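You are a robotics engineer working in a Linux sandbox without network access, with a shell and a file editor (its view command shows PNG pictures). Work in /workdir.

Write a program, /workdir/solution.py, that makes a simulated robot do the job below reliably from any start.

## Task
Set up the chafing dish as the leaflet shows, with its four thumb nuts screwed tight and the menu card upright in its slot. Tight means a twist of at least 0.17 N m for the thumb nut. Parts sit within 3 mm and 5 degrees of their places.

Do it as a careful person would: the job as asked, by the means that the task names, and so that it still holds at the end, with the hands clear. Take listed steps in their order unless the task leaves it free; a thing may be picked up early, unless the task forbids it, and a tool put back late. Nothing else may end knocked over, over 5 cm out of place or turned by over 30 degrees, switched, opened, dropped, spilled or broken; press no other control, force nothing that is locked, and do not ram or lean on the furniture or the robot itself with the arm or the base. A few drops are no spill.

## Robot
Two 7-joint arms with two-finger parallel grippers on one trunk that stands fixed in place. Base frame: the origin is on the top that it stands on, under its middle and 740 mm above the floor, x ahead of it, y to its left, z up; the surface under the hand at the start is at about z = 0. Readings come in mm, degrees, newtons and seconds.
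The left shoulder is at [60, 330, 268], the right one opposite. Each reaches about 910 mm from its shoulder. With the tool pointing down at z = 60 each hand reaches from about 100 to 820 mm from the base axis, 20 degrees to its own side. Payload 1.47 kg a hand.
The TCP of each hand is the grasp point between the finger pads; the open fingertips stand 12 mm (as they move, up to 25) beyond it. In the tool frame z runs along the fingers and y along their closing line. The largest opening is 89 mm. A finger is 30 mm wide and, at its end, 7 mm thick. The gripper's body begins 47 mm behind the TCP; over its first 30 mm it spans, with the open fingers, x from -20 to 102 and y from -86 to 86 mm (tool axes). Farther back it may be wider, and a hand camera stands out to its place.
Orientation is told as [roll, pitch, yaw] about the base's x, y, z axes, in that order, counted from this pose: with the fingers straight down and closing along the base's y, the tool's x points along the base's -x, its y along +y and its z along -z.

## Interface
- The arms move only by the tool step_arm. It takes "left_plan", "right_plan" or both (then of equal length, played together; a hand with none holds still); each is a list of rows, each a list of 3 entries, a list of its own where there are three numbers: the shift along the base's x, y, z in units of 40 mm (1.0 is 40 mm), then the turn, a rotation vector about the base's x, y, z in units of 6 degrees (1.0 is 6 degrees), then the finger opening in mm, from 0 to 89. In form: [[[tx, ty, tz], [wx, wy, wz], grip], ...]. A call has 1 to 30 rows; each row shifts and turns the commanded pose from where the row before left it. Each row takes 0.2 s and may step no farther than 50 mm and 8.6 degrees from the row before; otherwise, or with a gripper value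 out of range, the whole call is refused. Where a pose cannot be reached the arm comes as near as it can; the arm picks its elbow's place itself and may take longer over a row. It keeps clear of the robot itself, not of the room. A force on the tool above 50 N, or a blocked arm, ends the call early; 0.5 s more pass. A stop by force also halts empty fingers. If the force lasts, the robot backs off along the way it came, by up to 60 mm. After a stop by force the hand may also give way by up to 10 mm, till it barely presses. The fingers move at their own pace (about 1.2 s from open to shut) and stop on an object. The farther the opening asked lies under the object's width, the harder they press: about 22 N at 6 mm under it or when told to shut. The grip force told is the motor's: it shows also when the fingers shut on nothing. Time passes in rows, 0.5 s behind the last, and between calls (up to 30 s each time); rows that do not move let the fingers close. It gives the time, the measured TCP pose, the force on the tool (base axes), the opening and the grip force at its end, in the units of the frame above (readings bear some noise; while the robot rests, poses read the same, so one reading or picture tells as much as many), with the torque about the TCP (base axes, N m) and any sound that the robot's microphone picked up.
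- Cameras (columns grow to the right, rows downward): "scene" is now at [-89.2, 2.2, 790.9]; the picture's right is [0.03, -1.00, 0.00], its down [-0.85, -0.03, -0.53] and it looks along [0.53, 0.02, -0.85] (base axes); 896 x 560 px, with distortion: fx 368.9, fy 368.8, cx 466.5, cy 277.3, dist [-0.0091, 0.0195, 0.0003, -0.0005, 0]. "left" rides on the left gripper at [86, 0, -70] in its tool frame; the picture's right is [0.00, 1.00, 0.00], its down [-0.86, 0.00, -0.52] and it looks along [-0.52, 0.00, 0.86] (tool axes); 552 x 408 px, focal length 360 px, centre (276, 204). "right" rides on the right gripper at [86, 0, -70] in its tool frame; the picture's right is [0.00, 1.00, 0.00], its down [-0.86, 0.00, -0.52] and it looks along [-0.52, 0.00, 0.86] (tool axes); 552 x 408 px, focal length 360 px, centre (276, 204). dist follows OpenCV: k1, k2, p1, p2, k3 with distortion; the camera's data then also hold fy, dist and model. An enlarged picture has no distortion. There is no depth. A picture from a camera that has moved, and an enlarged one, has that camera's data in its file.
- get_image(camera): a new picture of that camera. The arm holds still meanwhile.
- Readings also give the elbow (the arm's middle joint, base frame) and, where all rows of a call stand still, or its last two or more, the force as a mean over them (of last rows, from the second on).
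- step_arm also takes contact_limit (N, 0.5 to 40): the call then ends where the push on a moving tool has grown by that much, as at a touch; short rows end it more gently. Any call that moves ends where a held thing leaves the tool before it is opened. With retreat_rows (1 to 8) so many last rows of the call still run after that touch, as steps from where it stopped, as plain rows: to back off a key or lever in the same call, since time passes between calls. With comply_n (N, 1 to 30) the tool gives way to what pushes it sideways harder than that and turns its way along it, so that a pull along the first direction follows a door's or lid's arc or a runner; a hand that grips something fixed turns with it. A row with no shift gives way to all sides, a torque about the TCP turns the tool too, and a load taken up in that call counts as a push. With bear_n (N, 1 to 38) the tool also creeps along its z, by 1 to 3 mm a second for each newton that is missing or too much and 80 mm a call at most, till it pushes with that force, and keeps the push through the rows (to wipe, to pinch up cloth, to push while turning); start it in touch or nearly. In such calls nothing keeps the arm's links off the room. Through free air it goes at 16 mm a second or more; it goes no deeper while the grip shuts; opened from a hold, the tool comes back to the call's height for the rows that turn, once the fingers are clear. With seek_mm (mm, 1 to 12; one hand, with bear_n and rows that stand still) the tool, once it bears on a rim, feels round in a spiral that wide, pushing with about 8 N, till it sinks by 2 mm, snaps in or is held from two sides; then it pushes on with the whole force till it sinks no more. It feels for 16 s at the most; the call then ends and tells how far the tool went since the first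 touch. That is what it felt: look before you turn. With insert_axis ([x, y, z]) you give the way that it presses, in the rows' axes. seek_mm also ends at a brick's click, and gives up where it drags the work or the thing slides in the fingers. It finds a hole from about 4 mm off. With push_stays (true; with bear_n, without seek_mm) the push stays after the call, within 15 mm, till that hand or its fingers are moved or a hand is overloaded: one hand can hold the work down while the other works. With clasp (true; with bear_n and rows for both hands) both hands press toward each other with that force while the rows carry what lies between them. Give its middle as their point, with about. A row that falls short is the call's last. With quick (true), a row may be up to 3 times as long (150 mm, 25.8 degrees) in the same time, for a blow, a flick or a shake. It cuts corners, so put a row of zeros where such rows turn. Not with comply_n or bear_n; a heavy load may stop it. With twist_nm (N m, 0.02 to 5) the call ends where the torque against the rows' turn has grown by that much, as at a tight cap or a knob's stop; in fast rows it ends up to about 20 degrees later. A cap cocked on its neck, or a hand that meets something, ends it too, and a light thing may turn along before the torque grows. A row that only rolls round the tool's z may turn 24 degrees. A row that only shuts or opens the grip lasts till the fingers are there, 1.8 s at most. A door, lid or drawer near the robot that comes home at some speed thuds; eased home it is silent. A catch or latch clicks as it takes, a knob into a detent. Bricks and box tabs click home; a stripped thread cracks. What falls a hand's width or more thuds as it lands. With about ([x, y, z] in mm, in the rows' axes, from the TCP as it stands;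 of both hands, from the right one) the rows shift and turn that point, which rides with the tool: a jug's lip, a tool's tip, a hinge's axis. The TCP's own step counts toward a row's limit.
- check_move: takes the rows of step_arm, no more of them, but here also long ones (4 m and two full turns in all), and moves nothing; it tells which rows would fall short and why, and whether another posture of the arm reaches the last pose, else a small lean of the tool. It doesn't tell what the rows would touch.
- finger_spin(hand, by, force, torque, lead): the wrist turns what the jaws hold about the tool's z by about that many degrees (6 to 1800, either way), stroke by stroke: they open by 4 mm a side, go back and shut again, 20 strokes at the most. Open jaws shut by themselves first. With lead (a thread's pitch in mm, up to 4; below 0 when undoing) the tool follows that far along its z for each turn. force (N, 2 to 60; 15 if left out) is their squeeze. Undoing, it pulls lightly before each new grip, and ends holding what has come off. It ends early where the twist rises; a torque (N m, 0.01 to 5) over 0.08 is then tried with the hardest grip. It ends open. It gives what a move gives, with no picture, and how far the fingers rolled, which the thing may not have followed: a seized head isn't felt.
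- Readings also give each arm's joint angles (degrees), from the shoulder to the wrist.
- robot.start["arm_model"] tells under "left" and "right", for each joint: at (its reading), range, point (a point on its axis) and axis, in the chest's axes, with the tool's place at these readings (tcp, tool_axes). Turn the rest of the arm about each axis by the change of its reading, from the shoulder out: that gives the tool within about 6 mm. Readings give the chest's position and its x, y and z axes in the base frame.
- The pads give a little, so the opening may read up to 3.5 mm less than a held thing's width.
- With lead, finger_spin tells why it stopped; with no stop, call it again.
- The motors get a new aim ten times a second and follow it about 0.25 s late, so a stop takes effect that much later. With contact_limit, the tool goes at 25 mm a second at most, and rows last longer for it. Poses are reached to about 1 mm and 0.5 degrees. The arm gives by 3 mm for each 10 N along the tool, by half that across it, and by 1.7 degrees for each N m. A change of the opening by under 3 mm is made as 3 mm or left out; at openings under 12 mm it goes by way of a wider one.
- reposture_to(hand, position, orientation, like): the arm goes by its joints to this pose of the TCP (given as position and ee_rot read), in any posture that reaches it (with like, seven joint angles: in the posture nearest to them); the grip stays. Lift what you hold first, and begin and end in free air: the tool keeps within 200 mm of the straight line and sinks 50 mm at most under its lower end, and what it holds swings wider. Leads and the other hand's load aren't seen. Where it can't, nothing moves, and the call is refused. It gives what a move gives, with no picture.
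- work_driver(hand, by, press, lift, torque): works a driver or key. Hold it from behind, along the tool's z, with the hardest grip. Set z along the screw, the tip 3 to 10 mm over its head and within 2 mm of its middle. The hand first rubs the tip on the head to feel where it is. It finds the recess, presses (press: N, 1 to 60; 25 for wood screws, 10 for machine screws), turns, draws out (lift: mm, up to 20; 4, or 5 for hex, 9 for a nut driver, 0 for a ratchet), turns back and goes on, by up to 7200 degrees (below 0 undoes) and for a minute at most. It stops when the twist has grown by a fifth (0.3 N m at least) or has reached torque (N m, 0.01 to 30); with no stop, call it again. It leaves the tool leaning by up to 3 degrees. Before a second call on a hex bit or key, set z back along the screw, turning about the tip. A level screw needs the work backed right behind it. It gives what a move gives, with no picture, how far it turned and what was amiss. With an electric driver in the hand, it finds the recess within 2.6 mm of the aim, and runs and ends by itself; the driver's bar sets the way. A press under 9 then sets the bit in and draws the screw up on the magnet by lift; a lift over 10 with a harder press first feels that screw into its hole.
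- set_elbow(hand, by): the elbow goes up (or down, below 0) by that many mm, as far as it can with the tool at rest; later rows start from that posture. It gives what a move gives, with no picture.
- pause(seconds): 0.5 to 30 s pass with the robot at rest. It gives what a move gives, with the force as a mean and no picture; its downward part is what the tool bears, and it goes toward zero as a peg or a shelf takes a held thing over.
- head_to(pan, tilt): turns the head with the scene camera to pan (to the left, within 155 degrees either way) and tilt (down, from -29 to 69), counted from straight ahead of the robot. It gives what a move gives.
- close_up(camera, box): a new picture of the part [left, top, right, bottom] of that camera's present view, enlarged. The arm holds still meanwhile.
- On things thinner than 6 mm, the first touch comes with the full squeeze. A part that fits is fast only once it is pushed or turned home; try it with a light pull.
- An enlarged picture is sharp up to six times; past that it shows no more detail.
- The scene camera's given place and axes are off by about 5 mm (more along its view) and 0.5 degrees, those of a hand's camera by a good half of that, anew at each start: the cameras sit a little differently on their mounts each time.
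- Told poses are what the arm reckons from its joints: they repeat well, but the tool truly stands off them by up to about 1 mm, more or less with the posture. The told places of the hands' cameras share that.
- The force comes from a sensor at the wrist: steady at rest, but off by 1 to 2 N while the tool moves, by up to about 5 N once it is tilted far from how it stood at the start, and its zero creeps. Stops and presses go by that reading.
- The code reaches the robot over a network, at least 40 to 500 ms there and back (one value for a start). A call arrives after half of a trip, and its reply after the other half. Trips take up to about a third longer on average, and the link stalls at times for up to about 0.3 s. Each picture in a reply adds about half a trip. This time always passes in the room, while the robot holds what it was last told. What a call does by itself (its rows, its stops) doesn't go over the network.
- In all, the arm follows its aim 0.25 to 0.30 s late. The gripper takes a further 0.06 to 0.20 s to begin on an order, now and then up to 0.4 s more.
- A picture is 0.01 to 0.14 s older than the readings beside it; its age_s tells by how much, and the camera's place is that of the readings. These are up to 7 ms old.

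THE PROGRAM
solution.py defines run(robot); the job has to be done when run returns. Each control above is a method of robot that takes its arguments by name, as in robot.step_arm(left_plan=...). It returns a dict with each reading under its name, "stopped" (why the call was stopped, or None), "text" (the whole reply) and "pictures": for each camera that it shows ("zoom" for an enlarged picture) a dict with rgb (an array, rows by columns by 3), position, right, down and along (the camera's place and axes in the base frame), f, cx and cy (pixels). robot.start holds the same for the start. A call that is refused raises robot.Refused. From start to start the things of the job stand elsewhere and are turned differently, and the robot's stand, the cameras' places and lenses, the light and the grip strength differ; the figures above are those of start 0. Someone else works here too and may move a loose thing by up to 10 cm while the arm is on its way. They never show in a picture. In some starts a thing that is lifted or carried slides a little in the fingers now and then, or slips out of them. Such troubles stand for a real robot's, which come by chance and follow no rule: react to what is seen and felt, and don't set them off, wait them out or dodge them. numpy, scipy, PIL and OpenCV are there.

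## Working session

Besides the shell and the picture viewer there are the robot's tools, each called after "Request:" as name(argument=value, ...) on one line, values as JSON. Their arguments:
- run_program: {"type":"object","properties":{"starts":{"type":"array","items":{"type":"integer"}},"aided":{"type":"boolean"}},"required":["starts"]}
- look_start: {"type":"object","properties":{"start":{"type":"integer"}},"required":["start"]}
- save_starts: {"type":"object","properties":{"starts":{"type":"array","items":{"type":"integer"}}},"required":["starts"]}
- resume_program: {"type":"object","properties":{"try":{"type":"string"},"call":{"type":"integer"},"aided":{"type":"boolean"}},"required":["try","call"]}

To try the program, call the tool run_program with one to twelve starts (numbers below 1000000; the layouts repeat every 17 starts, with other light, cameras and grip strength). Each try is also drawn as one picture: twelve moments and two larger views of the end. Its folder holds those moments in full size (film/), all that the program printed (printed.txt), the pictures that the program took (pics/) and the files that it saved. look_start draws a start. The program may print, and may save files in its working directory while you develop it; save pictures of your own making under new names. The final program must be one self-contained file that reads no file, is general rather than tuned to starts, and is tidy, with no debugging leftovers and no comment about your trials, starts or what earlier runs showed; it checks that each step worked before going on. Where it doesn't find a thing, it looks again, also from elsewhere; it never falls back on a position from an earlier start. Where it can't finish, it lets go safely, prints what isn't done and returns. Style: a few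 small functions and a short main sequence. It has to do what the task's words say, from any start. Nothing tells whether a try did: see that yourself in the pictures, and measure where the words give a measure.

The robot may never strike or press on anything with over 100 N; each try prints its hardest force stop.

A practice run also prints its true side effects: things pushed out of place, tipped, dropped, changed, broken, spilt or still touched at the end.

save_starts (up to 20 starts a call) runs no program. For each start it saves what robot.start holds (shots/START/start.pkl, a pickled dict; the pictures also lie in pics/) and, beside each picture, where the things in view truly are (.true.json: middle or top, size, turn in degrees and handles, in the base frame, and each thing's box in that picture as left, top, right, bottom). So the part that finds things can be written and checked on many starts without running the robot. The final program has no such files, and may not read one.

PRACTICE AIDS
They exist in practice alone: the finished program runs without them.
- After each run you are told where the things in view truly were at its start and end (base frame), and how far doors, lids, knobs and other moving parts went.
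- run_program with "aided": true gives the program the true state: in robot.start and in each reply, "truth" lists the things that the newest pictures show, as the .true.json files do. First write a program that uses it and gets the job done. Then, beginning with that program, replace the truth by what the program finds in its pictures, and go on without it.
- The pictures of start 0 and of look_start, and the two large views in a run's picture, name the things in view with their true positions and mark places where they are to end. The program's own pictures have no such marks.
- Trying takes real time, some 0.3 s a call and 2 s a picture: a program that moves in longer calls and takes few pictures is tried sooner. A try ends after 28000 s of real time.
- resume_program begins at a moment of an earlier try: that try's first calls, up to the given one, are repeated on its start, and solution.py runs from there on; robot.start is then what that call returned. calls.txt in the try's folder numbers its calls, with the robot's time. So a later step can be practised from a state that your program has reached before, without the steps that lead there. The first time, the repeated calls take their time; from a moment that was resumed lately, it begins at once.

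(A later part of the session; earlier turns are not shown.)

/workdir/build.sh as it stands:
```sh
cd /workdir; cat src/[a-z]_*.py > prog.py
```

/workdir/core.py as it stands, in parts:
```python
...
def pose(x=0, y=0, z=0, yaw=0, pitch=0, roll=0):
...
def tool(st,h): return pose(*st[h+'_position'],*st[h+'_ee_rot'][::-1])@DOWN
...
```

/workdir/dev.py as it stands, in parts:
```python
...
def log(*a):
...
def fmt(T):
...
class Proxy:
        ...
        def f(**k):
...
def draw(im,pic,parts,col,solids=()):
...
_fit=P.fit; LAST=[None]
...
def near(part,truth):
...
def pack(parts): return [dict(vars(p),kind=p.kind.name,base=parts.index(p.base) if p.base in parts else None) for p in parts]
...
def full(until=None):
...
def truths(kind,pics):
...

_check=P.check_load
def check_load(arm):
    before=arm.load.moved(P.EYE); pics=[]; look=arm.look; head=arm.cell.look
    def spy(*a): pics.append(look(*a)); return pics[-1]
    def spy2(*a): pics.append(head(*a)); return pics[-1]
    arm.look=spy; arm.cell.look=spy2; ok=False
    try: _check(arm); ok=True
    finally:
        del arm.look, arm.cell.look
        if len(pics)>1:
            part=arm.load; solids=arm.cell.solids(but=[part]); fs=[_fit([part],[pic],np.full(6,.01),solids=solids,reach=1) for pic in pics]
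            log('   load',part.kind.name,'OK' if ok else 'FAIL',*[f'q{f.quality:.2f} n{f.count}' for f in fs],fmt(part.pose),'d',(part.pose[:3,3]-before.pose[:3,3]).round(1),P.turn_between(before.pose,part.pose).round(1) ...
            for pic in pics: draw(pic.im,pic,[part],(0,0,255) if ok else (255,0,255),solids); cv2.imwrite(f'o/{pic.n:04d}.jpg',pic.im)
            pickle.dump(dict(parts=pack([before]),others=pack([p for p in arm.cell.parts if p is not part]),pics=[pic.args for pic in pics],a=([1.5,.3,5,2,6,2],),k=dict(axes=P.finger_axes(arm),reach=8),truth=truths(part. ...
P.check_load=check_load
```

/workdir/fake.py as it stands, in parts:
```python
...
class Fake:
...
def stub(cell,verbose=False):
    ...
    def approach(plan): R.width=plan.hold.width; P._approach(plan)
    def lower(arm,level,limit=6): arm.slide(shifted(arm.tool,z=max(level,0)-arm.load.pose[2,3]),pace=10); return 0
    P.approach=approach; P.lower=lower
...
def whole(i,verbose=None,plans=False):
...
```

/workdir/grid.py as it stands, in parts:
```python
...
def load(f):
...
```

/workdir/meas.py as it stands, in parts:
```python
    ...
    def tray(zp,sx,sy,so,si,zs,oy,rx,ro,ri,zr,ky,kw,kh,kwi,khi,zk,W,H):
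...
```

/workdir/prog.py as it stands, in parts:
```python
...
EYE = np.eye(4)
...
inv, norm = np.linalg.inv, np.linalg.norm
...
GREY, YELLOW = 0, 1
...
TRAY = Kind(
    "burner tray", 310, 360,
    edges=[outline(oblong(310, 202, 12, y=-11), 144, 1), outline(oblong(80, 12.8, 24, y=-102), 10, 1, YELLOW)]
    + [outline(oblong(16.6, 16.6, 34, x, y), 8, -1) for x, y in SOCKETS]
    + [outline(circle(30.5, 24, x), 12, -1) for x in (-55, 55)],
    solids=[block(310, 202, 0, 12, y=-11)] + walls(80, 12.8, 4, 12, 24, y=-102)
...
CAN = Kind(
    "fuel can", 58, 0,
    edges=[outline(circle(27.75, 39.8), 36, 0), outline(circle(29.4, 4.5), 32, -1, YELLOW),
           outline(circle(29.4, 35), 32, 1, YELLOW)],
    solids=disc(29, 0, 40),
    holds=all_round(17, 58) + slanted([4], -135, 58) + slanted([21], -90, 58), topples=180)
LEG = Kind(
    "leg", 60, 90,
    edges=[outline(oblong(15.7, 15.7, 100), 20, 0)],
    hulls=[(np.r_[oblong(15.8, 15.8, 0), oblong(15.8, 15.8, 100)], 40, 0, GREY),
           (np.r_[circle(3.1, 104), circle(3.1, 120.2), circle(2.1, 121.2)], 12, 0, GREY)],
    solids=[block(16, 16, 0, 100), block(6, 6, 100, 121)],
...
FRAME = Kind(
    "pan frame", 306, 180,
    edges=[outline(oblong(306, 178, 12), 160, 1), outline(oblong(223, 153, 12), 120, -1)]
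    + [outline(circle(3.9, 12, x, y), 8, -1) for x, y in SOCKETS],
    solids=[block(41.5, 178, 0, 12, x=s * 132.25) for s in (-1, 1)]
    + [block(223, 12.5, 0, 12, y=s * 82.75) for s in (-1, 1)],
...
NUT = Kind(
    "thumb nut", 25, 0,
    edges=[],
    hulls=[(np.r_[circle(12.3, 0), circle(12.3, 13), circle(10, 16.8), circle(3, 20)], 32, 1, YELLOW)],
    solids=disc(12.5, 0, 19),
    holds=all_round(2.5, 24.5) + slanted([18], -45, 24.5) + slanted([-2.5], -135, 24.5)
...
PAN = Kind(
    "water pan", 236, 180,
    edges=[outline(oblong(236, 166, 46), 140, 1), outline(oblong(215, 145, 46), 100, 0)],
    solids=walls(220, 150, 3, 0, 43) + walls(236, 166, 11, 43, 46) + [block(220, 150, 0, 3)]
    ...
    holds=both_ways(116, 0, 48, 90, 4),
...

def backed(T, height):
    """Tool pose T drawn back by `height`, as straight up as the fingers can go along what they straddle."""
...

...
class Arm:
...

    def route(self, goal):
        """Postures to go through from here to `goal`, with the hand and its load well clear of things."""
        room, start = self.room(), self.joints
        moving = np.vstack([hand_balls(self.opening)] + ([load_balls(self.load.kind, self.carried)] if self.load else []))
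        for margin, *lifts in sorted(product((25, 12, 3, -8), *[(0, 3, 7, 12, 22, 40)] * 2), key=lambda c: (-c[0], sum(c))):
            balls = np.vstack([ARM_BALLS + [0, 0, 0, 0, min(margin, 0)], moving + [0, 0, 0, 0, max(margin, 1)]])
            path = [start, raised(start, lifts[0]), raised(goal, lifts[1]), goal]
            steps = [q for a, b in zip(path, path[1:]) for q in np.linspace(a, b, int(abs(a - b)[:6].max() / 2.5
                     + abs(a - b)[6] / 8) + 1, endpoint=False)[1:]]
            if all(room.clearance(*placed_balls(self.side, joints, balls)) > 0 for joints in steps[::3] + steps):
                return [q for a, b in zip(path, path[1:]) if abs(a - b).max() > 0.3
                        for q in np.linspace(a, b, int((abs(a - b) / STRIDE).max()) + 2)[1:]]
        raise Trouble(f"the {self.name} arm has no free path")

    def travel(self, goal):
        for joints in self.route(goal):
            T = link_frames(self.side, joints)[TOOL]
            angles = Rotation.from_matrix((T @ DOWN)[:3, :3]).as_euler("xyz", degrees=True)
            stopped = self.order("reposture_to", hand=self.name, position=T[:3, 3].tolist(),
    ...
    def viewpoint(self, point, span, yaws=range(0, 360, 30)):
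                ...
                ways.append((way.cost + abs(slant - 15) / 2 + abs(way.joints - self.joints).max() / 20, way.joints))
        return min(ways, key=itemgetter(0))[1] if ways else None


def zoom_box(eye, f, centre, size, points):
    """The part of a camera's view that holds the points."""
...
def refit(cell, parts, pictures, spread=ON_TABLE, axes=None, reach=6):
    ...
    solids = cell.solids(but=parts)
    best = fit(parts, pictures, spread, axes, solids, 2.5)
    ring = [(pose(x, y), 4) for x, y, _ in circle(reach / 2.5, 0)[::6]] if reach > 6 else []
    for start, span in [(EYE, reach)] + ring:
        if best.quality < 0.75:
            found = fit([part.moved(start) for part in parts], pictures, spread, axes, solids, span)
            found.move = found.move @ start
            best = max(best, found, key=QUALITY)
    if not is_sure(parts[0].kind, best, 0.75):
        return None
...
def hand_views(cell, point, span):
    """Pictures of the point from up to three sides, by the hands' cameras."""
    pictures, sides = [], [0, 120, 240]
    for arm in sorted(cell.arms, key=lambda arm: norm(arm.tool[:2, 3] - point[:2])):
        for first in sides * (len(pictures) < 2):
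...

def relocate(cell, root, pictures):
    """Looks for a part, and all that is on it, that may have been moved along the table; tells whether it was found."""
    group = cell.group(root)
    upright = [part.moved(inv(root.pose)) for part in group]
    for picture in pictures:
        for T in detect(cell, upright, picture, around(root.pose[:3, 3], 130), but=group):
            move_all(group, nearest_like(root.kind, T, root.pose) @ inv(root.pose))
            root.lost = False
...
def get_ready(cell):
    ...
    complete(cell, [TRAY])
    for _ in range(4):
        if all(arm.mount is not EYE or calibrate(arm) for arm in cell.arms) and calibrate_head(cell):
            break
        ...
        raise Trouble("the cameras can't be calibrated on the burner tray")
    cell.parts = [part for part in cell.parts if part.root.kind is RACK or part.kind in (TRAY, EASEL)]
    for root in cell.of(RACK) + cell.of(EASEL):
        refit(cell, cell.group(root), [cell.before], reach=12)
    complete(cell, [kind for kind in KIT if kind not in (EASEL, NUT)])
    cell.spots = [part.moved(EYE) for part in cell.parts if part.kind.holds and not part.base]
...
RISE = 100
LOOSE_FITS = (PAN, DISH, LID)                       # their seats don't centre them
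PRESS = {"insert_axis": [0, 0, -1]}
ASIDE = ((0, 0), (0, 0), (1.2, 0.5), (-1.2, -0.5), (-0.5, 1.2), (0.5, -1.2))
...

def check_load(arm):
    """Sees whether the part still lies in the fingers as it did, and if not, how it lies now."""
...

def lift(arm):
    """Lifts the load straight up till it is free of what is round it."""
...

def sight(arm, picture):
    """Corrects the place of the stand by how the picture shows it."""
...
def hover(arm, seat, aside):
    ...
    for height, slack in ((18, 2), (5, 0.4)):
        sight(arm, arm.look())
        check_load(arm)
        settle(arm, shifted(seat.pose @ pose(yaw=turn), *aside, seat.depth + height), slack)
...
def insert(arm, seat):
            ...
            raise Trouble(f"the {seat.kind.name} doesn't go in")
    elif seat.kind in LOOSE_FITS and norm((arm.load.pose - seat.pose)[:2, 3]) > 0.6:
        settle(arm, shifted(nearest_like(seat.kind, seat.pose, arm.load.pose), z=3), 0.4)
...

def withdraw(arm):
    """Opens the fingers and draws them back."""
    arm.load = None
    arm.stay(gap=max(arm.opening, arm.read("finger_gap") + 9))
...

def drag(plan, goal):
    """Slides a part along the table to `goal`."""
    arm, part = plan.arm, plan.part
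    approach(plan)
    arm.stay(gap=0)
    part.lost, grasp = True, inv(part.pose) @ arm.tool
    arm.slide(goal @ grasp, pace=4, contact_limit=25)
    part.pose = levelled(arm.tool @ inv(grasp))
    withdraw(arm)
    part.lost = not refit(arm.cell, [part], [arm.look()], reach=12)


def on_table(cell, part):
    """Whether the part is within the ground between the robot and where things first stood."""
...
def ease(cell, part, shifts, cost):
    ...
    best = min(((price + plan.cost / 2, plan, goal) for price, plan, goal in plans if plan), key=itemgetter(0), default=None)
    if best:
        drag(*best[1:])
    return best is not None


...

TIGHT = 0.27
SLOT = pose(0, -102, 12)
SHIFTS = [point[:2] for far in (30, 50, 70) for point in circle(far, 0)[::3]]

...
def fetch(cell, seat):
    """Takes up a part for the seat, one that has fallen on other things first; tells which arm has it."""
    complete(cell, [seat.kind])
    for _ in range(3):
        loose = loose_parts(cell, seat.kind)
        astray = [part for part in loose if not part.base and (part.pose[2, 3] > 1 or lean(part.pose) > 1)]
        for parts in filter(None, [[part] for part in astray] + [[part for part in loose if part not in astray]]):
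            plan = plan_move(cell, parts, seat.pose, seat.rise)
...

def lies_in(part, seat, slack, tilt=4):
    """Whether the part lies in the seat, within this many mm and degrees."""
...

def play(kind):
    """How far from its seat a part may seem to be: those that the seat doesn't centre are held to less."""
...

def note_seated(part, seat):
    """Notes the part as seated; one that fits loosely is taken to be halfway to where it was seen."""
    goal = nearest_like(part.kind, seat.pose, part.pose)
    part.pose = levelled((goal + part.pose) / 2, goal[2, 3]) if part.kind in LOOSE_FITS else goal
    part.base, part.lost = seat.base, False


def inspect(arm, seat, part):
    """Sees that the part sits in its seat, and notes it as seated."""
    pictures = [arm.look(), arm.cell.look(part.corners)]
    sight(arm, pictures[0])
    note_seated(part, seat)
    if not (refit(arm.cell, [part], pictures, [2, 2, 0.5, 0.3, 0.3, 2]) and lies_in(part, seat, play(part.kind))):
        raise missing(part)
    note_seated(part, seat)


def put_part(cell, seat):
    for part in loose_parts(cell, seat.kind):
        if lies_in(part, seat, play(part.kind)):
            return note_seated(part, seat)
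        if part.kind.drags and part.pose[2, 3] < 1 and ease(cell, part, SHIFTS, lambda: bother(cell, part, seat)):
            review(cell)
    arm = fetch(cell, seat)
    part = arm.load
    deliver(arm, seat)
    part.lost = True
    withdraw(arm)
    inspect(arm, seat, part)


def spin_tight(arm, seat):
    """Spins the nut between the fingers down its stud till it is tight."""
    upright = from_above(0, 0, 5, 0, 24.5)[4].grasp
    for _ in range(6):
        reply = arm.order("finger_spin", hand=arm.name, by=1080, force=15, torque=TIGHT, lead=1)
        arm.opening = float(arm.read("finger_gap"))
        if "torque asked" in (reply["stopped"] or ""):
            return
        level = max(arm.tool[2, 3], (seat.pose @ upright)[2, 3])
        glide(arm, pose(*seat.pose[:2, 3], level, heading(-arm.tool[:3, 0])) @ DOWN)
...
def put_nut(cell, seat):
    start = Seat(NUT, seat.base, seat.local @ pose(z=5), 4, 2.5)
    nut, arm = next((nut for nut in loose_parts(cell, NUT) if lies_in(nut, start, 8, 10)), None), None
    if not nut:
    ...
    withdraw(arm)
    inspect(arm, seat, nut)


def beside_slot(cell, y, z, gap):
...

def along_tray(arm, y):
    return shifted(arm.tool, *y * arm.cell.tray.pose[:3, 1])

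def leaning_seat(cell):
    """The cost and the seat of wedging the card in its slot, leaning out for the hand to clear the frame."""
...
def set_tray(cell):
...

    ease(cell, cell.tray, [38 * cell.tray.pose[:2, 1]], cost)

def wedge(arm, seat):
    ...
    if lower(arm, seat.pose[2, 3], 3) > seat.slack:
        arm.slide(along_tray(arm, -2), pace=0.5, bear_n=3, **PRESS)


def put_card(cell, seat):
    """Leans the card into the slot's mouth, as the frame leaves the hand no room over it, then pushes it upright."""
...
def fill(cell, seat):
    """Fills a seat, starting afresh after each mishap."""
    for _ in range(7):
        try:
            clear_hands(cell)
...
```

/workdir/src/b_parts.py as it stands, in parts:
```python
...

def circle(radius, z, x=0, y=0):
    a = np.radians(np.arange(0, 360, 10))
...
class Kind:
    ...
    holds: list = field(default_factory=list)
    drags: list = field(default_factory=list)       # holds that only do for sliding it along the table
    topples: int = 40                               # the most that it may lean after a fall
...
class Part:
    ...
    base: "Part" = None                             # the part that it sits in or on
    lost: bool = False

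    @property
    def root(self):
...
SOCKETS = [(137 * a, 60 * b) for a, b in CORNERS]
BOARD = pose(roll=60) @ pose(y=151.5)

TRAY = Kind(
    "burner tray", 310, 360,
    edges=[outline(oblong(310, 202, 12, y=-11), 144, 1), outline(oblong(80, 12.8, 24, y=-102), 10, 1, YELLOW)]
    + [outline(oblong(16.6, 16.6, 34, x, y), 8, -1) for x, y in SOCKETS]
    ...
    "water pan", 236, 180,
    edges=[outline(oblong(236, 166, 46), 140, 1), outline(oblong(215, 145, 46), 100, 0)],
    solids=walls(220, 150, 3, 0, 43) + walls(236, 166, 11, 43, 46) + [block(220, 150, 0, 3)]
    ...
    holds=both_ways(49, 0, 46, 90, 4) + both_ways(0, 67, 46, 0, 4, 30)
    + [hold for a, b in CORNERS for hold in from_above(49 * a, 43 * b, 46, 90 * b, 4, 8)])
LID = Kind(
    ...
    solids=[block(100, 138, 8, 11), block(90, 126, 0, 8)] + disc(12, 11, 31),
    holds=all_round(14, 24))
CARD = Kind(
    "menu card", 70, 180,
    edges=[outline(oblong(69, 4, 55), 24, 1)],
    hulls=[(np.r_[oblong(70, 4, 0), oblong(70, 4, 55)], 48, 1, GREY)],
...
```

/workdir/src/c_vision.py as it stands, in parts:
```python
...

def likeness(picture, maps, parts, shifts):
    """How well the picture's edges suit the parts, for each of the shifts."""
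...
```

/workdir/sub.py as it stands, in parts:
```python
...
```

View /workdir/v/a.png

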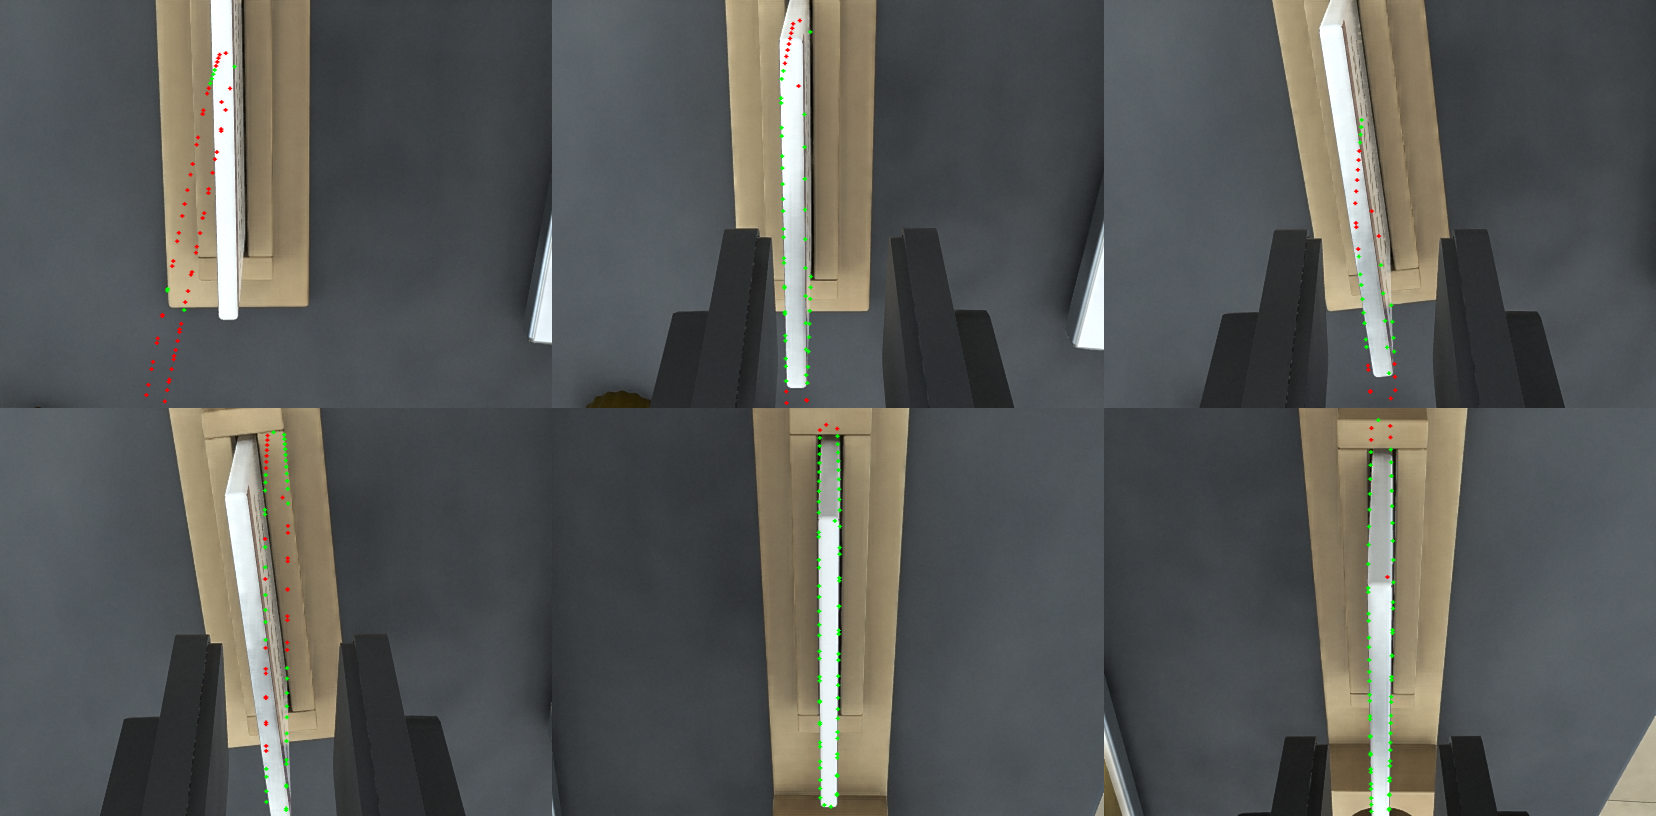

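```bash
cd /workdir && export OMP_NUM_THREADS=1 && cp -r src src_ctx7 && cat > e1.py <<'E'
from sub import *
# ---- parts
sub('b','''def circle(radius''','''def slim_outline(width, depth, z, sign, channel=GREY, y=0):
    """Samples round a slim oblong, with enough of them on its ends."""
    return outline(oblong(2 * depth, depth, z, y=y), 24, sign, channel) * np.r_[width / depth / 2, np.ones(7)]


def circle(radius''')
sub('b','outline(oblong(80, 12.8, 24, y=-102), 10, 1, YELLOW)','slim_outline(80, 12.8, 24, 1, YELLOW, -102)')
sub('b','edges=[outline(oblong(69, 4, 55), 24, 1)]','edges=[slim_outline(69, 4, 55, 1)]')
sub('b','edges=[outline(oblong(236, 166, 46), 140, 1), outline(oblong(215, 145, 46), 100, 0)]','edges=[FLANGE[abs(FLANGE[:, 1]) > 26], outline(rounded(215.4, 145.4, 46, 5), 100, -1)]')
sub('b','BOARD = pose(roll=60) @ pose(y=151.5)\n','BOARD = pose(roll=60) @ pose(y=151.5)\nFLANGE = outline(oblong(236, 166, 46), 140, 1)\n')
sub('b','''46, 90 * b, 4, 8)])''','''46, 90 * b, 4, 8)],
    drags=both_ways(0, 67, 50, 0, 4))''')
sub('b','''    holds=all_round(14, 24))''','''    holds=all_round(14, 24), drags=all_round(14, 24))''')
sub('b','# holds that only do for sliding it along the table','# holds for sliding it along')
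# ---- vision: shared multi-start
sub('c','''def likeness(''','''def best_fit(best, parts, starts, enough, *arguments):
    """The best of a first fit and those begun at these moves, which are tried until one is good enough."""
    for start in starts:
        if best.quality < enough:
            found = fit([part.moved(start) for part in parts], *arguments)
            found.move = found.move @ start
            best = max(best, found, key=QUALITY)
    return best


def likeness(''')
between('f','    best = fit(parts, pictures, spread, axes, solids, 2.5)','    if not is_sure(parts[0].kind, best, 0.75)','''    best = fit(parts, pictures, spread, axes, solids, 2.5)
    best = best_fit(best, parts, [EYE], 0.75, pictures, spread, axes, solids, reach)
    ring = [pose(*point) for point in circle(reach / 2.5, 0)[::6] if reach > 6]
    best = best_fit(best, parts, ring, 0.75, pictures, spread, axes, solids, 4)
''')
# ---- finding
sub('f','''    """Pictures of the point from up to three sides, by the hands' cameras."""''','''    """Pictures of the point from up to three sides, by the cameras of the free hands."""''')
sub('f','''    for arm in sorted(cell.arms, key=lambda arm: norm(arm.tool[:2, 3] - point[:2])):''','''    free = [arm for arm in cell.arms if not arm.load]
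    for arm in sorted(free, key=lambda arm: norm(arm.tool[:2, 3] - point[:2])):''')
sub('f','''def relocate(''','''def overlook(arm, part):
    """A picture of the whole part from above, or else from where the hand is."""
    joints = arm.viewpoint(part.middle, 190 + part.kind.size / 2)
    if joints is not None:
        arm.travel(joints)
    return arm.look()


def relocate(''')
sub('f','''    upright = [part.moved(inv(root.pose)) for part in group]
''','''    upright = [part.moved(inv(root.pose)) for part in group]
    looks = FRAME if any(part.kind is FRAME for part in group) else root.kind
''')
sub('f','nearest_like(root.kind, T, root.pose)','nearest_like(looks, T, root.pose)')
between('f','    cell.parts = [part for part in cell.parts if part.root.kind is RACK','    complete(cell, [kind for kind in KIT if','''    cell.parts = cell.of(TRAY) + cell.of(EASEL)
    for easel in cell.of(EASEL):
        relocate(cell, easel, [cell.before])
''')
# ---- handling
sub('g','''    for _ in range(4):
        miss, turn''','''    for _ in range(7):
        miss, turn''')
between('g','def check_load(arm):','def lift(arm)','''def aligned(cell, picture):
    """The picture, with its camera's place corrected so that it shows the stand where that is known to be."""
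    stand = cell.group(cell.tray)
    fit(stand, [picture], FIXED, None, cell.solids(but=stand), 3, [3, 3, 4, 0.2, 0.2, 0.2])
    return picture


def check_load(arm, more=()):
    """Sees whether the part still lies in the fingers as it did, and if not, how it lies now."""
    cell, part, axes = arm.cell, arm.load, finger_axes(arm)
    pictures = [arm.look(part.corners)] + [aligned(cell, picture) for picture in (cell.look(part.corners), *more)]
    solids, small = cell.solids(but=[part]), part.kind.size < 100
    best = fit([part], pictures, np.full(6, 0.1), solids=solids, reach=2)
    best.quality += 0.1 * small
    slips = product((0, 10, 20, 30, 40), [0], (0, -12, 12)) if small else product([0], (0, -6, 6), (0, -7, 7, -16, 16))
    slips = [axes @ pose(0, 0, -sunk, 0, pitch, roll) @ inv(axes) for sunk, roll, pitch in slips]
    for starts, enough in ((slips[:1], 1), (slips[1:], 0.72)):
        best = best_fit(best, [part], starts, enough, pictures, [1.5, 0.3, 5, 3, 6, 2], axes, solids, 8)
    if not is_sure(part.kind, best, 0.9):
        raise Trouble(f"it can't be seen how the {part.kind.name} lies in the fingers")
    part.pose = best.move @ part.pose
    arm.carried = inv(arm.tool) @ part.pose


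def approach(plan):
    """Brings the open fingers down round the part, following it by eye."""
    arm, part, hold, large = plan.arm, plan.part, plan.hold, plan.part.kind.size > 200
    tips = apply(part.pose @ hold.grasp, oblong(30, 0, fingertip(hold.width)))
    height = min(part.corners[:, 2].max() - tips[:, 2].min() + 10, RISE - 20)
    if large and not refit(arm.cell, [part], [overlook(arm, part)], reach=12):
        raise missing(part)
    arm.travel(plan.joints)
    arm.stay(gap=max(hold.width + 30, 70))
    for reach in (3, 3, 3) if large else (12, 5, 5, 5):
        if not refit(arm.cell, [part], [arm.look(part.corners)], reach=reach):
            break
        target = backed(part.pose @ hold.grasp, height)
        if distance(arm.tool, target) < 3:
            return glide(arm, part.pose @ hold.grasp, contact_limit=6)
        glide(arm, target, gap=hold.width + 14, contact_limit=10 if lean(part.pose) > 1 else None)
    raise missing(part)


''')
between('g','def sight(arm, picture):','def lower(','''def sight(arm, picture, level):
    """Corrects the place of the stand by how the picture shows its parts up to about this level."""
    cell, stand = arm.cell, arm.cell.group(arm.cell.tray)
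    low = [part for part in stand if part.pose[2, 3] < level + 50]
    if arm.load:
        picture.fingers += [(frame, half + 2) for frame, half in arm.load.solids]
    found = refit(cell, low, [picture], STILL, reach=2.5) or refit(cell, low, [picture], NEAR)
    if found:
        move_all([part for part in stand if part not in low], found.move)
    else:
        seen = fit(stand, [cell.look(cell.tray.corners)], NEAR, None, cell.solids(but=stand), 3)
        if seen.count > 40 and not is_sure(TRAY, seen, 0.75):
            raise missing(cell.tray)
    cell.tray.lost = False


def hover(arm, seat, aside):
    """Brings the load, by eye, to just over its seat; the other hand looks at the frame's far end."""
    turn = carry(arm, seat.pose, seat.rise)
    for height, slack in ((18, 2), (5, 0.4)):
        far_end = 2 * arm.load.middle - finger_axes(arm)[:3, 3]
        more = hand_views(arm.cell, far_end, 240) if seat.kind is FRAME and slack < 1 else ()
        sight(arm, arm.look(), seat.pose[2, 3])
        check_load(arm, more)
        settle(arm, shifted(seat.pose @ pose(yaw=turn), *aside, seat.depth + height), slack)


''')
between('g','    elif seat.kind in LOOSE_FITS and norm(','\n\ndef withdraw','')
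sub('g','LOOSE_FITS = (PAN, DISH, LID)                       # their seats don\'t centre them\n','')
between('g','def drag(plan, goal):','def on_table','''def drag(plan, goal):
    """Slides a part to `goal` without lifting it."""
    arm, part = plan.arm, plan.part
    approach(plan)
    arm.stay(gap=0)
    part.lost, carried = True, inv(arm.tool) @ part.pose
    carried[1, 3] -= (carried @ plan.hold.grasp)[1, 3]
    arm.slide(goal @ inv(carried), pace=4, contact_limit=25)
    part.pose = levelled(arm.tool @ carried, goal[2, 3])
    withdraw(arm)


''')
sub('g','''    if best:
        drag(*best[1:])
''','''    if best:
        drag(*best[1:])
        part.lost = not refit(cell, [part], [overlook(best[1].arm, part)], reach=12)
''')
# ---- steps
sub('h','TIGHT = 0.27\n','TIGHT = 0.27\nLOOSE_FITS = (PAN, DISH, LID)                       # their seats don\'t centre them\n')
between('h','def play(kind):','def spin_tight','''def note_seated(part, seat):
    """Notes the part as seated; one that fits loosely is taken to be halfway to where it was seen."""
    goal = nearest_like(part.kind, seat.pose, part.pose)
    part.pose = levelled((goal + part.pose) / 2, goal[2, 3]) if part.kind in LOOSE_FITS else goal
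    part.base, part.lost = seat.base, False


def inspect(arm, seat, part):
    """Sees that the part has gone into its seat, and just where it sits."""
    cell, part.pose, part.base = arm.cell, nearest_like(part.kind, seat.pose, part.pose), None
    picture = overlook(arm, part) if part.kind.size > 100 else arm.look()
    sight(arm, picture, seat.pose[2, 3])
    found = refit(cell, [part], [picture, aligned(cell, cell.look(part.corners))], [2, 2, 0.5, 0.3, 0.3, 2])
    if not (found and lies_in(part, seat, 6) and (found.quality > 0.6 or part.kind in (CAN, LEG, NUT))):
        raise missing(part)


def centre(cell, seat, part):
    """Slides a part that fits loosely to the middle of its seat, if it isn't near enough to it."""
    for slack in (1.4, 1.6, 1.8, 2.2):
        goal = levelled(nearest_like(part.kind, seat.pose, part.pose), part.pose[2, 3])
        plan = distance(part.pose, goal) > slack and plan_move(cell, [part], goal, RISE, part.kind.drags, False)
        if plan:
            drag(plan, goal)
            inspect(plan.arm, seat, part)


def put_part(cell, seat):
    part = next((part for part in loose_parts(cell, seat.kind) if lies_in(part, seat, 6, 2.5)), None)
    if not part:
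        arm = fetch(cell, seat)
        part = arm.load
        deliver(arm, seat)
        part.lost = True
        withdraw(arm)
        inspect(arm, seat, part)
    if part.kind in LOOSE_FITS:
        centre(cell, seat, part)
    note_seated(part, seat)


''')
between('h','def lies_in(','def note_seated','''def lies_in(part, seat, slack, tilt=4, high=3):
    """Whether the part lies in the seat, within `slack` sideways, `tilt` and `high` up or down."""
    miss = inv(nearest_like(part.kind, seat.pose, part.pose)) @ part.pose
    return (norm(miss[:2, 3]) < slack and abs(miss[2, 3]) < high and lean(miss) < tilt
            and abs(heading(miss[:3, 0])) < tilt + 6)


''')
sub('h','''    complete(cell, [seat.kind])
    for _ in range(3):''','''    complete(cell, [seat.kind])
    for part in loose_parts(cell, seat.kind):
        if part.kind.size > 200 and part.pose[2, 3] < 1 and ease(cell, part, SHIFTS, lambda: bother(cell, part, seat)):
            review(cell)
    for _ in range(3):''')
sub('h','lies_in(nut, start, 8, 10)','lies_in(nut, start, 8, 10, 8)')
sub('h','''    inspect(arm, seat, nut)
''','''    inspect(arm, seat, nut)
    note_seated(nut, seat)
''')
sub('h','    sight(arm, arm.look())\n','    sight(arm, arm.look(), 0)\n')
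between('h','def along_tray','def leaning_seat','''def along_tray(arm, x=0, y=0, z=0):
    return shifted(arm.tool, *arm.cell.tray.pose[:3, :3] @ [x, y, z])


''')
sub('h','along_tray(arm, -2), pace=0.5','along_tray(arm, y=-2), pace=0.5')
between('h','def put_card',None,'''def stand_up(arm):
    """Pushes the leaning card upright and then down; tells whether it has gone to the slot's bottom."""
    arm.slide(along_tray(arm, y=21), pace=1.5, contact_limit=3)
    for y, z in ((-5, 0), (0, 25), (18, 0)):
        glide(arm, along_tray(arm, 0, y, z))
    arm.slide(along_tray(arm, z=-22), pace=2, contact_limit=4)
    return arm.tool[2, 3] - fingertip(arm.opening) < 70


def jog(arm):
    """Nudges the card, which stands between the open fingers, off either end of its slot."""
    ends = [along_tray(arm, x) for x in (-11.5, 11.5, 0)]
    for T in ends:
        arm.slide(T, pace=1.5, contact_limit=2)


def put_card(cell, seat):
    """Leans the card into the slot's mouth, as the frame leaves the hand no room over it, then pushes it upright."""
    card = cell.of(CARD)[0]
    if not lies_in(card, seat, 15, 30, 15):
        leaning = leaning_seat(cell)[1]
        arm = fetch(cell, leaning)
        deliver(arm, leaning, wedge)
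        card.lost = True
        withdraw(arm)
    if not lies_in(card, seat, 3, 4, 2):
        arm = beside_slot(cell, -126, 60, 20)
        card.pose, card.lost = seat.pose, True
        if not stand_up(arm):
            withdraw(arm)
            arm = beside_slot(cell, -99, 31, 89)
            jog(arm)
        withdraw(arm)
        inspect(arm, seat, card)
    note_seated(card, seat)


''')
E
python e1.py && sh build.sh && cat fake.py
```

```text
"""offline: a kinematic stand-in for the robot, with vision stubbed out"""
import dev,lay,sys,time
import prog as P
from prog import *
class Fake:
    Refused=KeyError
    def __init__(s,cell,verbose=False): s.cell=cell; s.v=verbose; s.worst={}; s.n=0; s.path=[]; s.notes=[]
    def put(s,arm,q,gap=None):
        T=link_frames(arm.side,q)[TOOL]
        r={f'{arm.name}_position':T[:3,3],f'{arm.name}_ee_rot':Rotation.from_matrix((T@DOWN)[:3,:3]).as_euler('xyz',degrees=True),f'{arm.name}_joint angles':q,'stopped':None,'time':0}
        if gap is not None: r[f'{arm.name}_finger_gap']=gap
        s.path.append(T[:3,3]); return r
    def watch(s,arm,q,what):
        c=arm.room().clearance(*placed_balls(arm.side,q,ARM_BALLS))
        if c<s.worst.get('arm',(99,))[0]: s.worst['arm']=(round(c),what)
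    def reposture_to(s,hand,position,orientation,like):
        arm=s.cell.arms[hand=='right']; s.n+=1
        for q in np.linspace(arm.joints,like,8): s.watch(arm,q,'travel')
        if s.v: print('   rep',hand,np.round(like),np.round(position),np.round(orientation),arm.load and f'lean{lean(link_frames(arm.side,like)[7]@arm.carried):.0f}')
        return s.put(arm,np.array(like))
    def finger_spin(s,hand,**k): return {'stopped':'torque asked'}
    def step_arm(s,left_plan=None,right_plan=None,about=None,**k):
        arm=s.cell.arms[right_plan is not None]; rows=left_plan or right_plan; q=arm.joints.copy(); T=arm.tool; s.n+=1; stop=None
        for t,w,g in rows:
            T=shifted(from_twist(np.r_[0,0,0,6*np.array(w)])@shifted(T,*-T[:3,3]),*(T[:3,3]+40*np.array(t)))
            for _ in range(20):
                F=link_frames(arm.side,q); miss=np.r_[T[:3,3]-F[7,:3,3],200*np.radians(turn_between(F[7],T))]
                if abs(miss).max()<.02: break
                ax=np.array([F[i,:3,1] if i%2 else arm.side*F[i,:3,2] for i in range(7)])
                J=np.vstack([np.cross(ax,F[7,:3,3]-F[:7,:3,3]).T,200*ax.T]); d=np.degrees(J.T@np.linalg.solve(J@J.T+np.eye(6),miss))
                q=np.clip(q+d*min(1,5/abs(d).max()),*LIMITS)
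            if abs(miss).max()>2 and not stop: stop=1; s.notes.append(f'short{abs(miss).max():.0f}@{sys._getframe(4).f_code.co_name}/{sys._getframe(5).f_code.co_name}')
            s.watch(arm,q,'slide')
        if s.v: print('   step',arm.name,np.round(q),np.round(T[:3,3]),g)
        return s.put(arm,q,g if g else s.width)
def stub(cell,verbose=False):
    R=cell.robot=Fake(cell,verbose)
    class Pic: fingers=[]
    P.Arm.look=P.Cell.look=lambda *a:Pic()
    P.refit=lambda *a,**k:True; P.sight=P.check_load=lambda *a,**k:None
    P.review=lambda cell:[setattr(p,'lost',False) for p in cell.parts]; P.complete=lambda *a:None
    if not hasattr(P,'_approach'): P._approach=P.approach
    def approach(plan): R.width=plan.hold.width; P._approach(plan)
    def lower(arm,level,limit=6): arm.slide(shifted(arm.tool,z=max(level,0)-arm.load.pose[2,3]),pace=10); return 0
    P.approach=approach; P.lower=lower
    return R
def whole(i,verbose=None,plans=False):
    cell=lay.load(i); out=[]
    for x,y,_ in np.vstack([circle(r,0,*cell.of(NUT)[0].pose[:2,3]) for r in (50,70,90,120)]):
        if len(cell.of(NUT))<4 and Room(cell.solids()).clearance(np.array([[x,y,10.]]))>38: cell.parts.append(Part(NUT,pose(x,y)))
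    R=stub(cell); P.print=lambda *a:R.notes.append(str(a[0])[14:]); dev.log=lambda *a:R.notes.append(' '.join(map(str,a[1:5]))) if a[0]=='== PLAN' and plans else None
    P.carry=dev._carry; dev.RNG[0]=np.random.default_rng(0)
    def stage(name,f):
        R.worst={}; R.path=[]; R.n=0; R.notes=[]; R.v=name==verbose; t=time.process_time()
        try: f(); P.clear_hands(cell)
        except Trouble as e: R.notes.append(f'FAILED {e}')
        w=R.worst.get('arm',(99,''))
        if w[0]<15 or R.notes or name=='frame': out.append(f"   {name} {w} calls{R.n} {time.process_time()-t:.0f}s {sorted(set(R.notes))[-4:]}")
        return not any('FAILED' in n for n in R.notes)
    stage('tray',lambda:P.set_tray(cell)); n=0
    while (seat:=next(P.open_seats(cell),None)) and n<17 and stage(dev.short(seat.kind),lambda:P.fill(cell,seat)): n+=1
    return '\n'.join([f'{i}: {n}']+out)
if __name__=='__main__':
    from multiprocessing import Pool
    a=sys.argv[1:]
    if a and not a[-1].isdigit(): print(whole(int(a[0]),a[1],True))
    else:
        for l in Pool(2,maxtasksperchild=1).imap(whole,map(int,a or [0,1,3,4,5,6,7,8,9,10,11,12,13,16])): print(l,flush=True)
```

```bash
cd /workdir && export OMP_NUM_THREADS=1 && cat > e1.py <<'E'
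from sub import *
between('h','    for slack in (1.4, 1.6','\n\ndef put_part','''    while part.nudges < 5 and not lies_in(part, seat, 1.4 + 0.25 * part.nudges):
        part.nudges += 1
        goal = levelled(nearest_like(part.kind, seat.pose, part.pose), part.pose[2, 3])
        plan = plan_move(cell, [part], goal, RISE, part.kind.drags, False)
        if plan:
            cell.park(but=plan.arm)
            drag(plan, goal)
            inspect(plan.arm, seat, part)
''')
sub('b','    lost: bool = False\n','    lost: bool = False\n    nudges: int = 0\n')
sub('fake.py','P.refit=lambda *a,**k:True; P.sight=','P.refit=lambda *a,**k:Fit(EYE,1,99,EYE); P.aligned=P.sight=')
sub('fake.py','    P.approach=approach; P.lower=lower\n','''    P.approach=approach; P.lower=lower
    if not hasattr(P,'_centre'): P._centre=P.centre
    def centre(cell,seat,part):
        part.pose=shifted(part.pose,1.2,1.2); P._centre(cell,seat,part)
        if part.nudges!=1: R.notes.append(f'nudges{part.nudges}')
    P.centre=centre
    if not hasattr(P,'_ease'): P._ease=P.ease
    def ease(cell,part,shifts,cost):
        c=cost(); r=P._ease(cell,part,shifts,cost)
        if c>37: R.notes.append(f'cost {c:.0f}>{cost():.0f}')
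        return r
    P.ease=ease
    if not hasattr(P,'_view'): P._view=P.Arm.viewpoint
    def viewpoint(arm,point,span,*a):
        r=P._view(arm,point,span,*a)
        if r is None and not a: R.notes.append('noview')
        if r is not None and a: R.notes.append(f'side{a[0][0]}')
        return r
    P.Arm.viewpoint=viewpoint
''')
sub('fake.py','[-4:]','[-6:]')
between('dev.py','_check=P.check_load',None,'''_check=P.check_load
def check_load(arm,more=()):
    before=arm.load.moved(P.EYE); pics=[]; look=arm.look; head=arm.cell.look
    def spy(*a): pics.append(look(*a)); return pics[-1]
    def spy2(*a): pics.append(head(*a)); return pics[-1]
    arm.look=spy; arm.cell.look=spy2; ok=False
    try: _check(arm,more); ok=True
    finally:
        del arm.look, arm.cell.look
        if len(pics)>1:
            pics+=more
            part=arm.load; solids=arm.cell.solids(but=[part]); fs=[_fit([part],[pic],np.full(6,.01),solids=solids,reach=1) for pic in pics]
            log('   load',part.kind.name,'OK' if ok else 'FAIL',*[f'q{f.quality:.2f} n{f.count}' for f in fs],fmt(part.pose),'d',(part.pose[:3,3]-before.pose[:3,3]).round(1),P.turn_between(before.pose,part.pose).round(1),near(part,pics[0].truth+pics[1].truth),f'vs{P.lean(part.pose):.0f}')
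            for pic in pics: draw(pic.im,pic,[part],(0,0,255) if ok else (255,0,255),solids); cv2.imwrite(f'o/{pic.n:04d}.jpg',pic.im)
            pickle.dump(dict(parts=pack([before]),others=pack([p for p in arm.cell.parts if p is not part]),pics=[pic.args for pic in pics],a=([1.5,.3,5,2,6,2],),k=dict(axes=P.finger_axes(arm),reach=8),truth=truths(part.kind,pics)),open(f'o/{pics[0].n:04d}_load.pkl','wb'))
P.check_load=check_load
''')
E
python e1.py && sh build.sh && time python fake.py
```

```text
0: 17
   frame (8, 'slide') calls34 10s ['cost 97>47']
   pan (19, 'slide') calls38 9s ['cost 104>9']
1: 17
   tray (45, 'travel') calls12 3s ['cost 1014>38']
   frame (22, 'travel') calls26 1s ['side0', 'side120', 'side240']
3: 17
   frame (-2, 'slide') calls45 13s ['cost 170>122', 'side120', 'side240']
4: 17
   tray (45, 'travel') calls12 5s ['cost 1014>22']
   frame (0, 'travel') calls38 14s ['cost 114>47', 'side240']
5: 17
   tray (99, '') calls0 2s ['cost 42>42']
   frame (7, 'travel') calls26 1s ['side0', 'side120', 'side240']
6: 17
   tray (45, 'travel') calls12 3s ['cost 50>24']
   frame (6, 'slide') calls42 7s ['cost 128>83', 'side120', 'side240']
   pan (16, 'slide') calls38 8s ['cost 999>16']
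7: 17
   frame (5, 'slide') calls41 20s ['cost 161>69', 'side120', 'side240']
8: 17
   tray (45, 'travel') calls12 5s ['cost 1014>24']
   frame (7, 'slide') calls30 3s ['cost 65>65', 'side120', 'side240']
   pan (27, 'slide') calls40 11s ['cost 49>8', 'the right arm has no free path']
9: 17
   frame (17, 'slide') calls33 8s ['cost 60>41']
10: 17
   tray (45, 'travel') calls12 5s ['cost 1014>29']
   frame (3, 'slide') calls35 15s ['cost 164>71']
11: 17
   leg (14, 'slide') calls15 1s []
   frame (10, 'slide') calls33 13s ['cost 88>42']
12: 17
   frame (4, 'travel') calls38 14s ['cost 90>45', 'side120', 'side240']
   pan (30, 'slide') calls38 7s ['cost 53>6']
13: 17
   tray (45, 'travel') calls12 3s ['cost 1014>35']
   frame (26, 'travel') calls27 1s ['side0', 'side120', 'side240']
16: 17
   frame (-2, 'travel') calls37 8s ['cost 63>38', 'side240']
real	4m7.103s
user	8m4.906s
sys	0m2.080s
```

```bash
cd /workdir && export OMP_NUM_THREADS=1 && python fake.py 8 pan | head -24 | cut -c1-150
```

```text
   rep right [ 16.  16. -20. 107. -17.  31.  41.] [ 695. -385.  239.] [ -0.  31. 150.] None
   rep right [ 15.  15. -20. 112.  20.  35. -25.] [ 657. -360.  192.] [  -2.   21. -173.] None
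   rep right [ 13.  14. -20. 117.  57.  38. -92.] [ 642. -324.  177.] [   0.   36. -136.] None
   step right [ 13.  14. -20. 117.  57.  38. -92.] [ 642. -324.  177.] 70.0
   step right [  11.   22.  -17.  118.   68.   35. -103.] [ 642. -324.  109.] 18.0
   step right [  10.   26.  -15.  117.   73.   33. -109.] [ 642. -324.   77.] 18.0
   step right [  10.   26.  -15.  117.   73.   33. -109.] [ 642. -324.   77.] 0.0
   step right [  10.   18.  -15.  127.   76.   31. -114.] [ 592. -324.   77.] 0.0
   step right [  10.   18.  -15.  127.   76.   31. -114.] [ 592. -324.   77.] 13.0
   step right [  11.   15.  -16.  128.   71.   32. -109.] [ 592. -324.  102.] 13.0
   step right [ 13.   5. -19. 128.  55.  35. -93.] [ 592. -324.  177.] 50.0
   rep right [ 22.  28. -40.  88.  32.  61. -56.] [ 691. -396.  241.] [   0.   16. -150.] None
   rep right [ 19.  16. -20. 106.   7.  58. -48.] [ 596. -321.  173.] [   0.    0. -136.] None
   step right [ 19.  16. -20. 106.   7.  58. -48.] [ 596. -321.  173.] 70.0
   step right [ 18.  22. -19. 111.   9.  49. -49.] [ 596. -321.  105.] 18.0
   step right [ 18.  25. -18. 112.  11.  44. -50.] [ 596. -321.   73.] 18.0
   step right [ 18.  25. -18. 112.  11.  44. -50.] [ 596. -321.   73.] 0.0
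   step right [ 18.  22. -19. 111.   9.  49. -49.] [ 596. -321.  108.] 0.0
   step right [ 18.  22. -19. 111.   9.  49. -49.] [ 596. -321.  108.] 0.0
   step right [ 20.  13. -21.  97.   5.  71. -46.] [ 596. -321.  257.] 0.0
   rep right [ 36.   0.   0. 112.   0.  68. -14.] [446. -49. 257.] [   0.    0. -130.] lean0
   step right [ 36.   2.   0. 117.   0.  61. -14.] [446. -49. 215.] 0.0
   step right [ 36.   3.   0. 118.   0.  59. -14.] [446. -49. 202.] 0.0
   step right [ 36.   6.   0. 122.   0.  51. -14.] [446. -49. 154.] 0.0
```

```bash
cd /workdir && export OMP_NUM_THREADS=1 && cat > e1.py <<'E'
from sub import *
between('e','    def route(self, goal):','            T = link_frames(self.side, joints)[TOOL]','''    def route(self, goal):
        """Postures that lead from here to `goal`, with the hand and its load well clear of things; None if none do."""
        room, start = self.room(), self.joints
        hand = np.vstack([hand_balls(self.opening)] + ([load_balls(self.load.kind, self.carried)] if self.load else []))
        for margin, lifts in product((25, 12, 3, -8), sorted(product((0, 3, 7, 12, 22, 40), repeat=2), key=sum)):
            balls = np.vstack([ARM_BALLS + [0, 0, 0, 0, min(margin, 0)], hand + [0, 0, 0, 0, max(margin, 1)]])
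            path = [start, raised(start, lifts[0]), raised(goal, lifts[1]), goal]
            steps = postures_along(path, [2.5] * 6 + [8])[:-1]
            if all(room.clearance(*placed_balls(self.side, joints, balls)) > 0 for joints in steps[::3] + steps):
                return postures_along(path, STRIDE)
        return None

    def travel(self, goal):
        route = self.route(goal)
        if route is None:
            raise Trouble(f"the {self.name} arm has no free path")
        for joints in route:
''')
sub('e','''        return min(ways, key=itemgetter(0))[1] if ways else None


def zoom_box''','''        ways = sorted(ways, key=itemgetter(0))[:4]
        return next((joints for _, joints in ways if self.route(joints) is not None), None)


def zoom_box''')
sub('d','''def backed(''','''def postures_along(path, strides):
    """Postures along a path, its first left out, no farther apart than these turns of the joints."""
    return [joints for a, b in zip(path, path[1:]) if abs(a - b).max() > 0.3
            for joints in np.linspace(a, b, int((abs(a - b) / strides).max()) + 2)[1:]]


def backed(''')
sub('h','''    ease(cell, cell.tray, [38 * cell.tray.pose[:2, 1]], cost)''','''    if cost() > 70:
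        ease(cell, cell.tray, [38 * cell.tray.pose[:2, 1]], cost)''')
E
python e1.py && sh build.sh && time python fake.py 8 3 4 16; cat solution.py; rm -rf runs/02[0-4]*/o runs/01*/o; du -sh runs
```

```text
8: 17
   tray (45, 'travel') calls12 7s ['cost 1014>24']
   frame (7, 'slide') calls30 4s ['cost 65>65', 'side120', 'side240']
   pan (27, 'slide') calls40 11s ['cost 49>8']
3: 17
   frame (-2, 'slide') calls45 13s ['cost 170>122', 'side120', 'side240']
4: 17
   tray (45, 'travel') calls12 7s ['cost 1014>22']
   frame (0, 'travel') calls38 14s ['cost 114>47', 'side240']
16: 17
   frame (-2, 'travel') calls37 8s ['cost 63>38', 'side240']
   dish (41, 'slide') calls31 2s ['the left arm has no free path']
import sys; sys.path.insert(0,'/workdir')
import dev
dev.SKIP+=['nut']
run=dev.full()
2.9G	runs
real	1m27.831s
user	2m40.717s
sys	0m0.684s
```

```bash
cd /workdir && export OMP_NUM_THREADS=1 && cat > t1.py <<'E'
import fake,prog as P,numpy as np
from prog import *
_r=P.Arm.route
def route(s,goal):
    r=_r(s,goal)
    if r is None:
        room=s.room(); print('NOROUTE',s.joints.round(),goal.round(),s.load and s.load.kind.name,s.opening)
        for q in (s.joints,goal): print([round(room.clearance(*placed_balls(s.side,q,b)),1) for b in (ARM_BALLS,hand_balls(s.opening))])
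    return r
P.Arm.route=route
print(fake.whole(16)); print(fake.whole(8))
E
python t1.py
```

```text
NOROUTE [  72.  -31.    0.  167.    0.   44. -134.] [46. 12.  0. 93. -0. 75. 96.] food dish 0.0
[np.float64(41.5), np.float64(44.2)]
[np.float64(45.0), np.float64(106.8)]
16: 17
   frame (-2, 'travel') calls37 8s ['cost 63>38', 'side240']
   dish (41, 'slide') calls31 2s ['the left arm has no free path']
8: 17
   tray (45, 'travel') calls12 7s ['cost 1014>24']
   frame (7, 'slide') calls30 3s ['cost 65>65', 'side120', 'side240']
   pan (27, 'slide') calls40 11s ['cost 49>8']
```

```bash
cd /workdir && export OMP_NUM_THREADS=1 && cat > e1.py <<'E'
from sub import *
between('e','        for margin, lifts in product(','            steps = postures_along','''        lifts = sorted(product((0, 3, 7, 12, 22, 40), repeat=2), key=sum)
        for margin, rolls_late, (first, last) in product((25, 12, 3, -8), (False, True), lifts):
            balls = np.vstack([ARM_BALLS + [0, 0, 0, 0, min(margin, 0)], hand + [0, 0, 0, 0, max(margin, 1)]])
            unrolled = np.r_[goal[:6], start[6]] if rolls_late else goal
            path = [start, raised(start, first), raised(unrolled, last), raised(goal, last), goal]
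''')
E
python e1.py && sh build.sh && python t1.py; cat > solution.py <<'E'
import sys; sys.path.insert(0,'/workdir')
import dev
run=dev.full()
E
```

```text
16: 17
   frame (-2, 'travel') calls37 8s ['cost 63>38', 'side240']
8: 17
   tray (45, 'travel') calls12 7s ['cost 1014>24']
   frame (7, 'slide') calls30 4s ['cost 65>65', 'side120', 'side240']
   pan (27, 'slide') calls40 11s ['cost 49>8']
```

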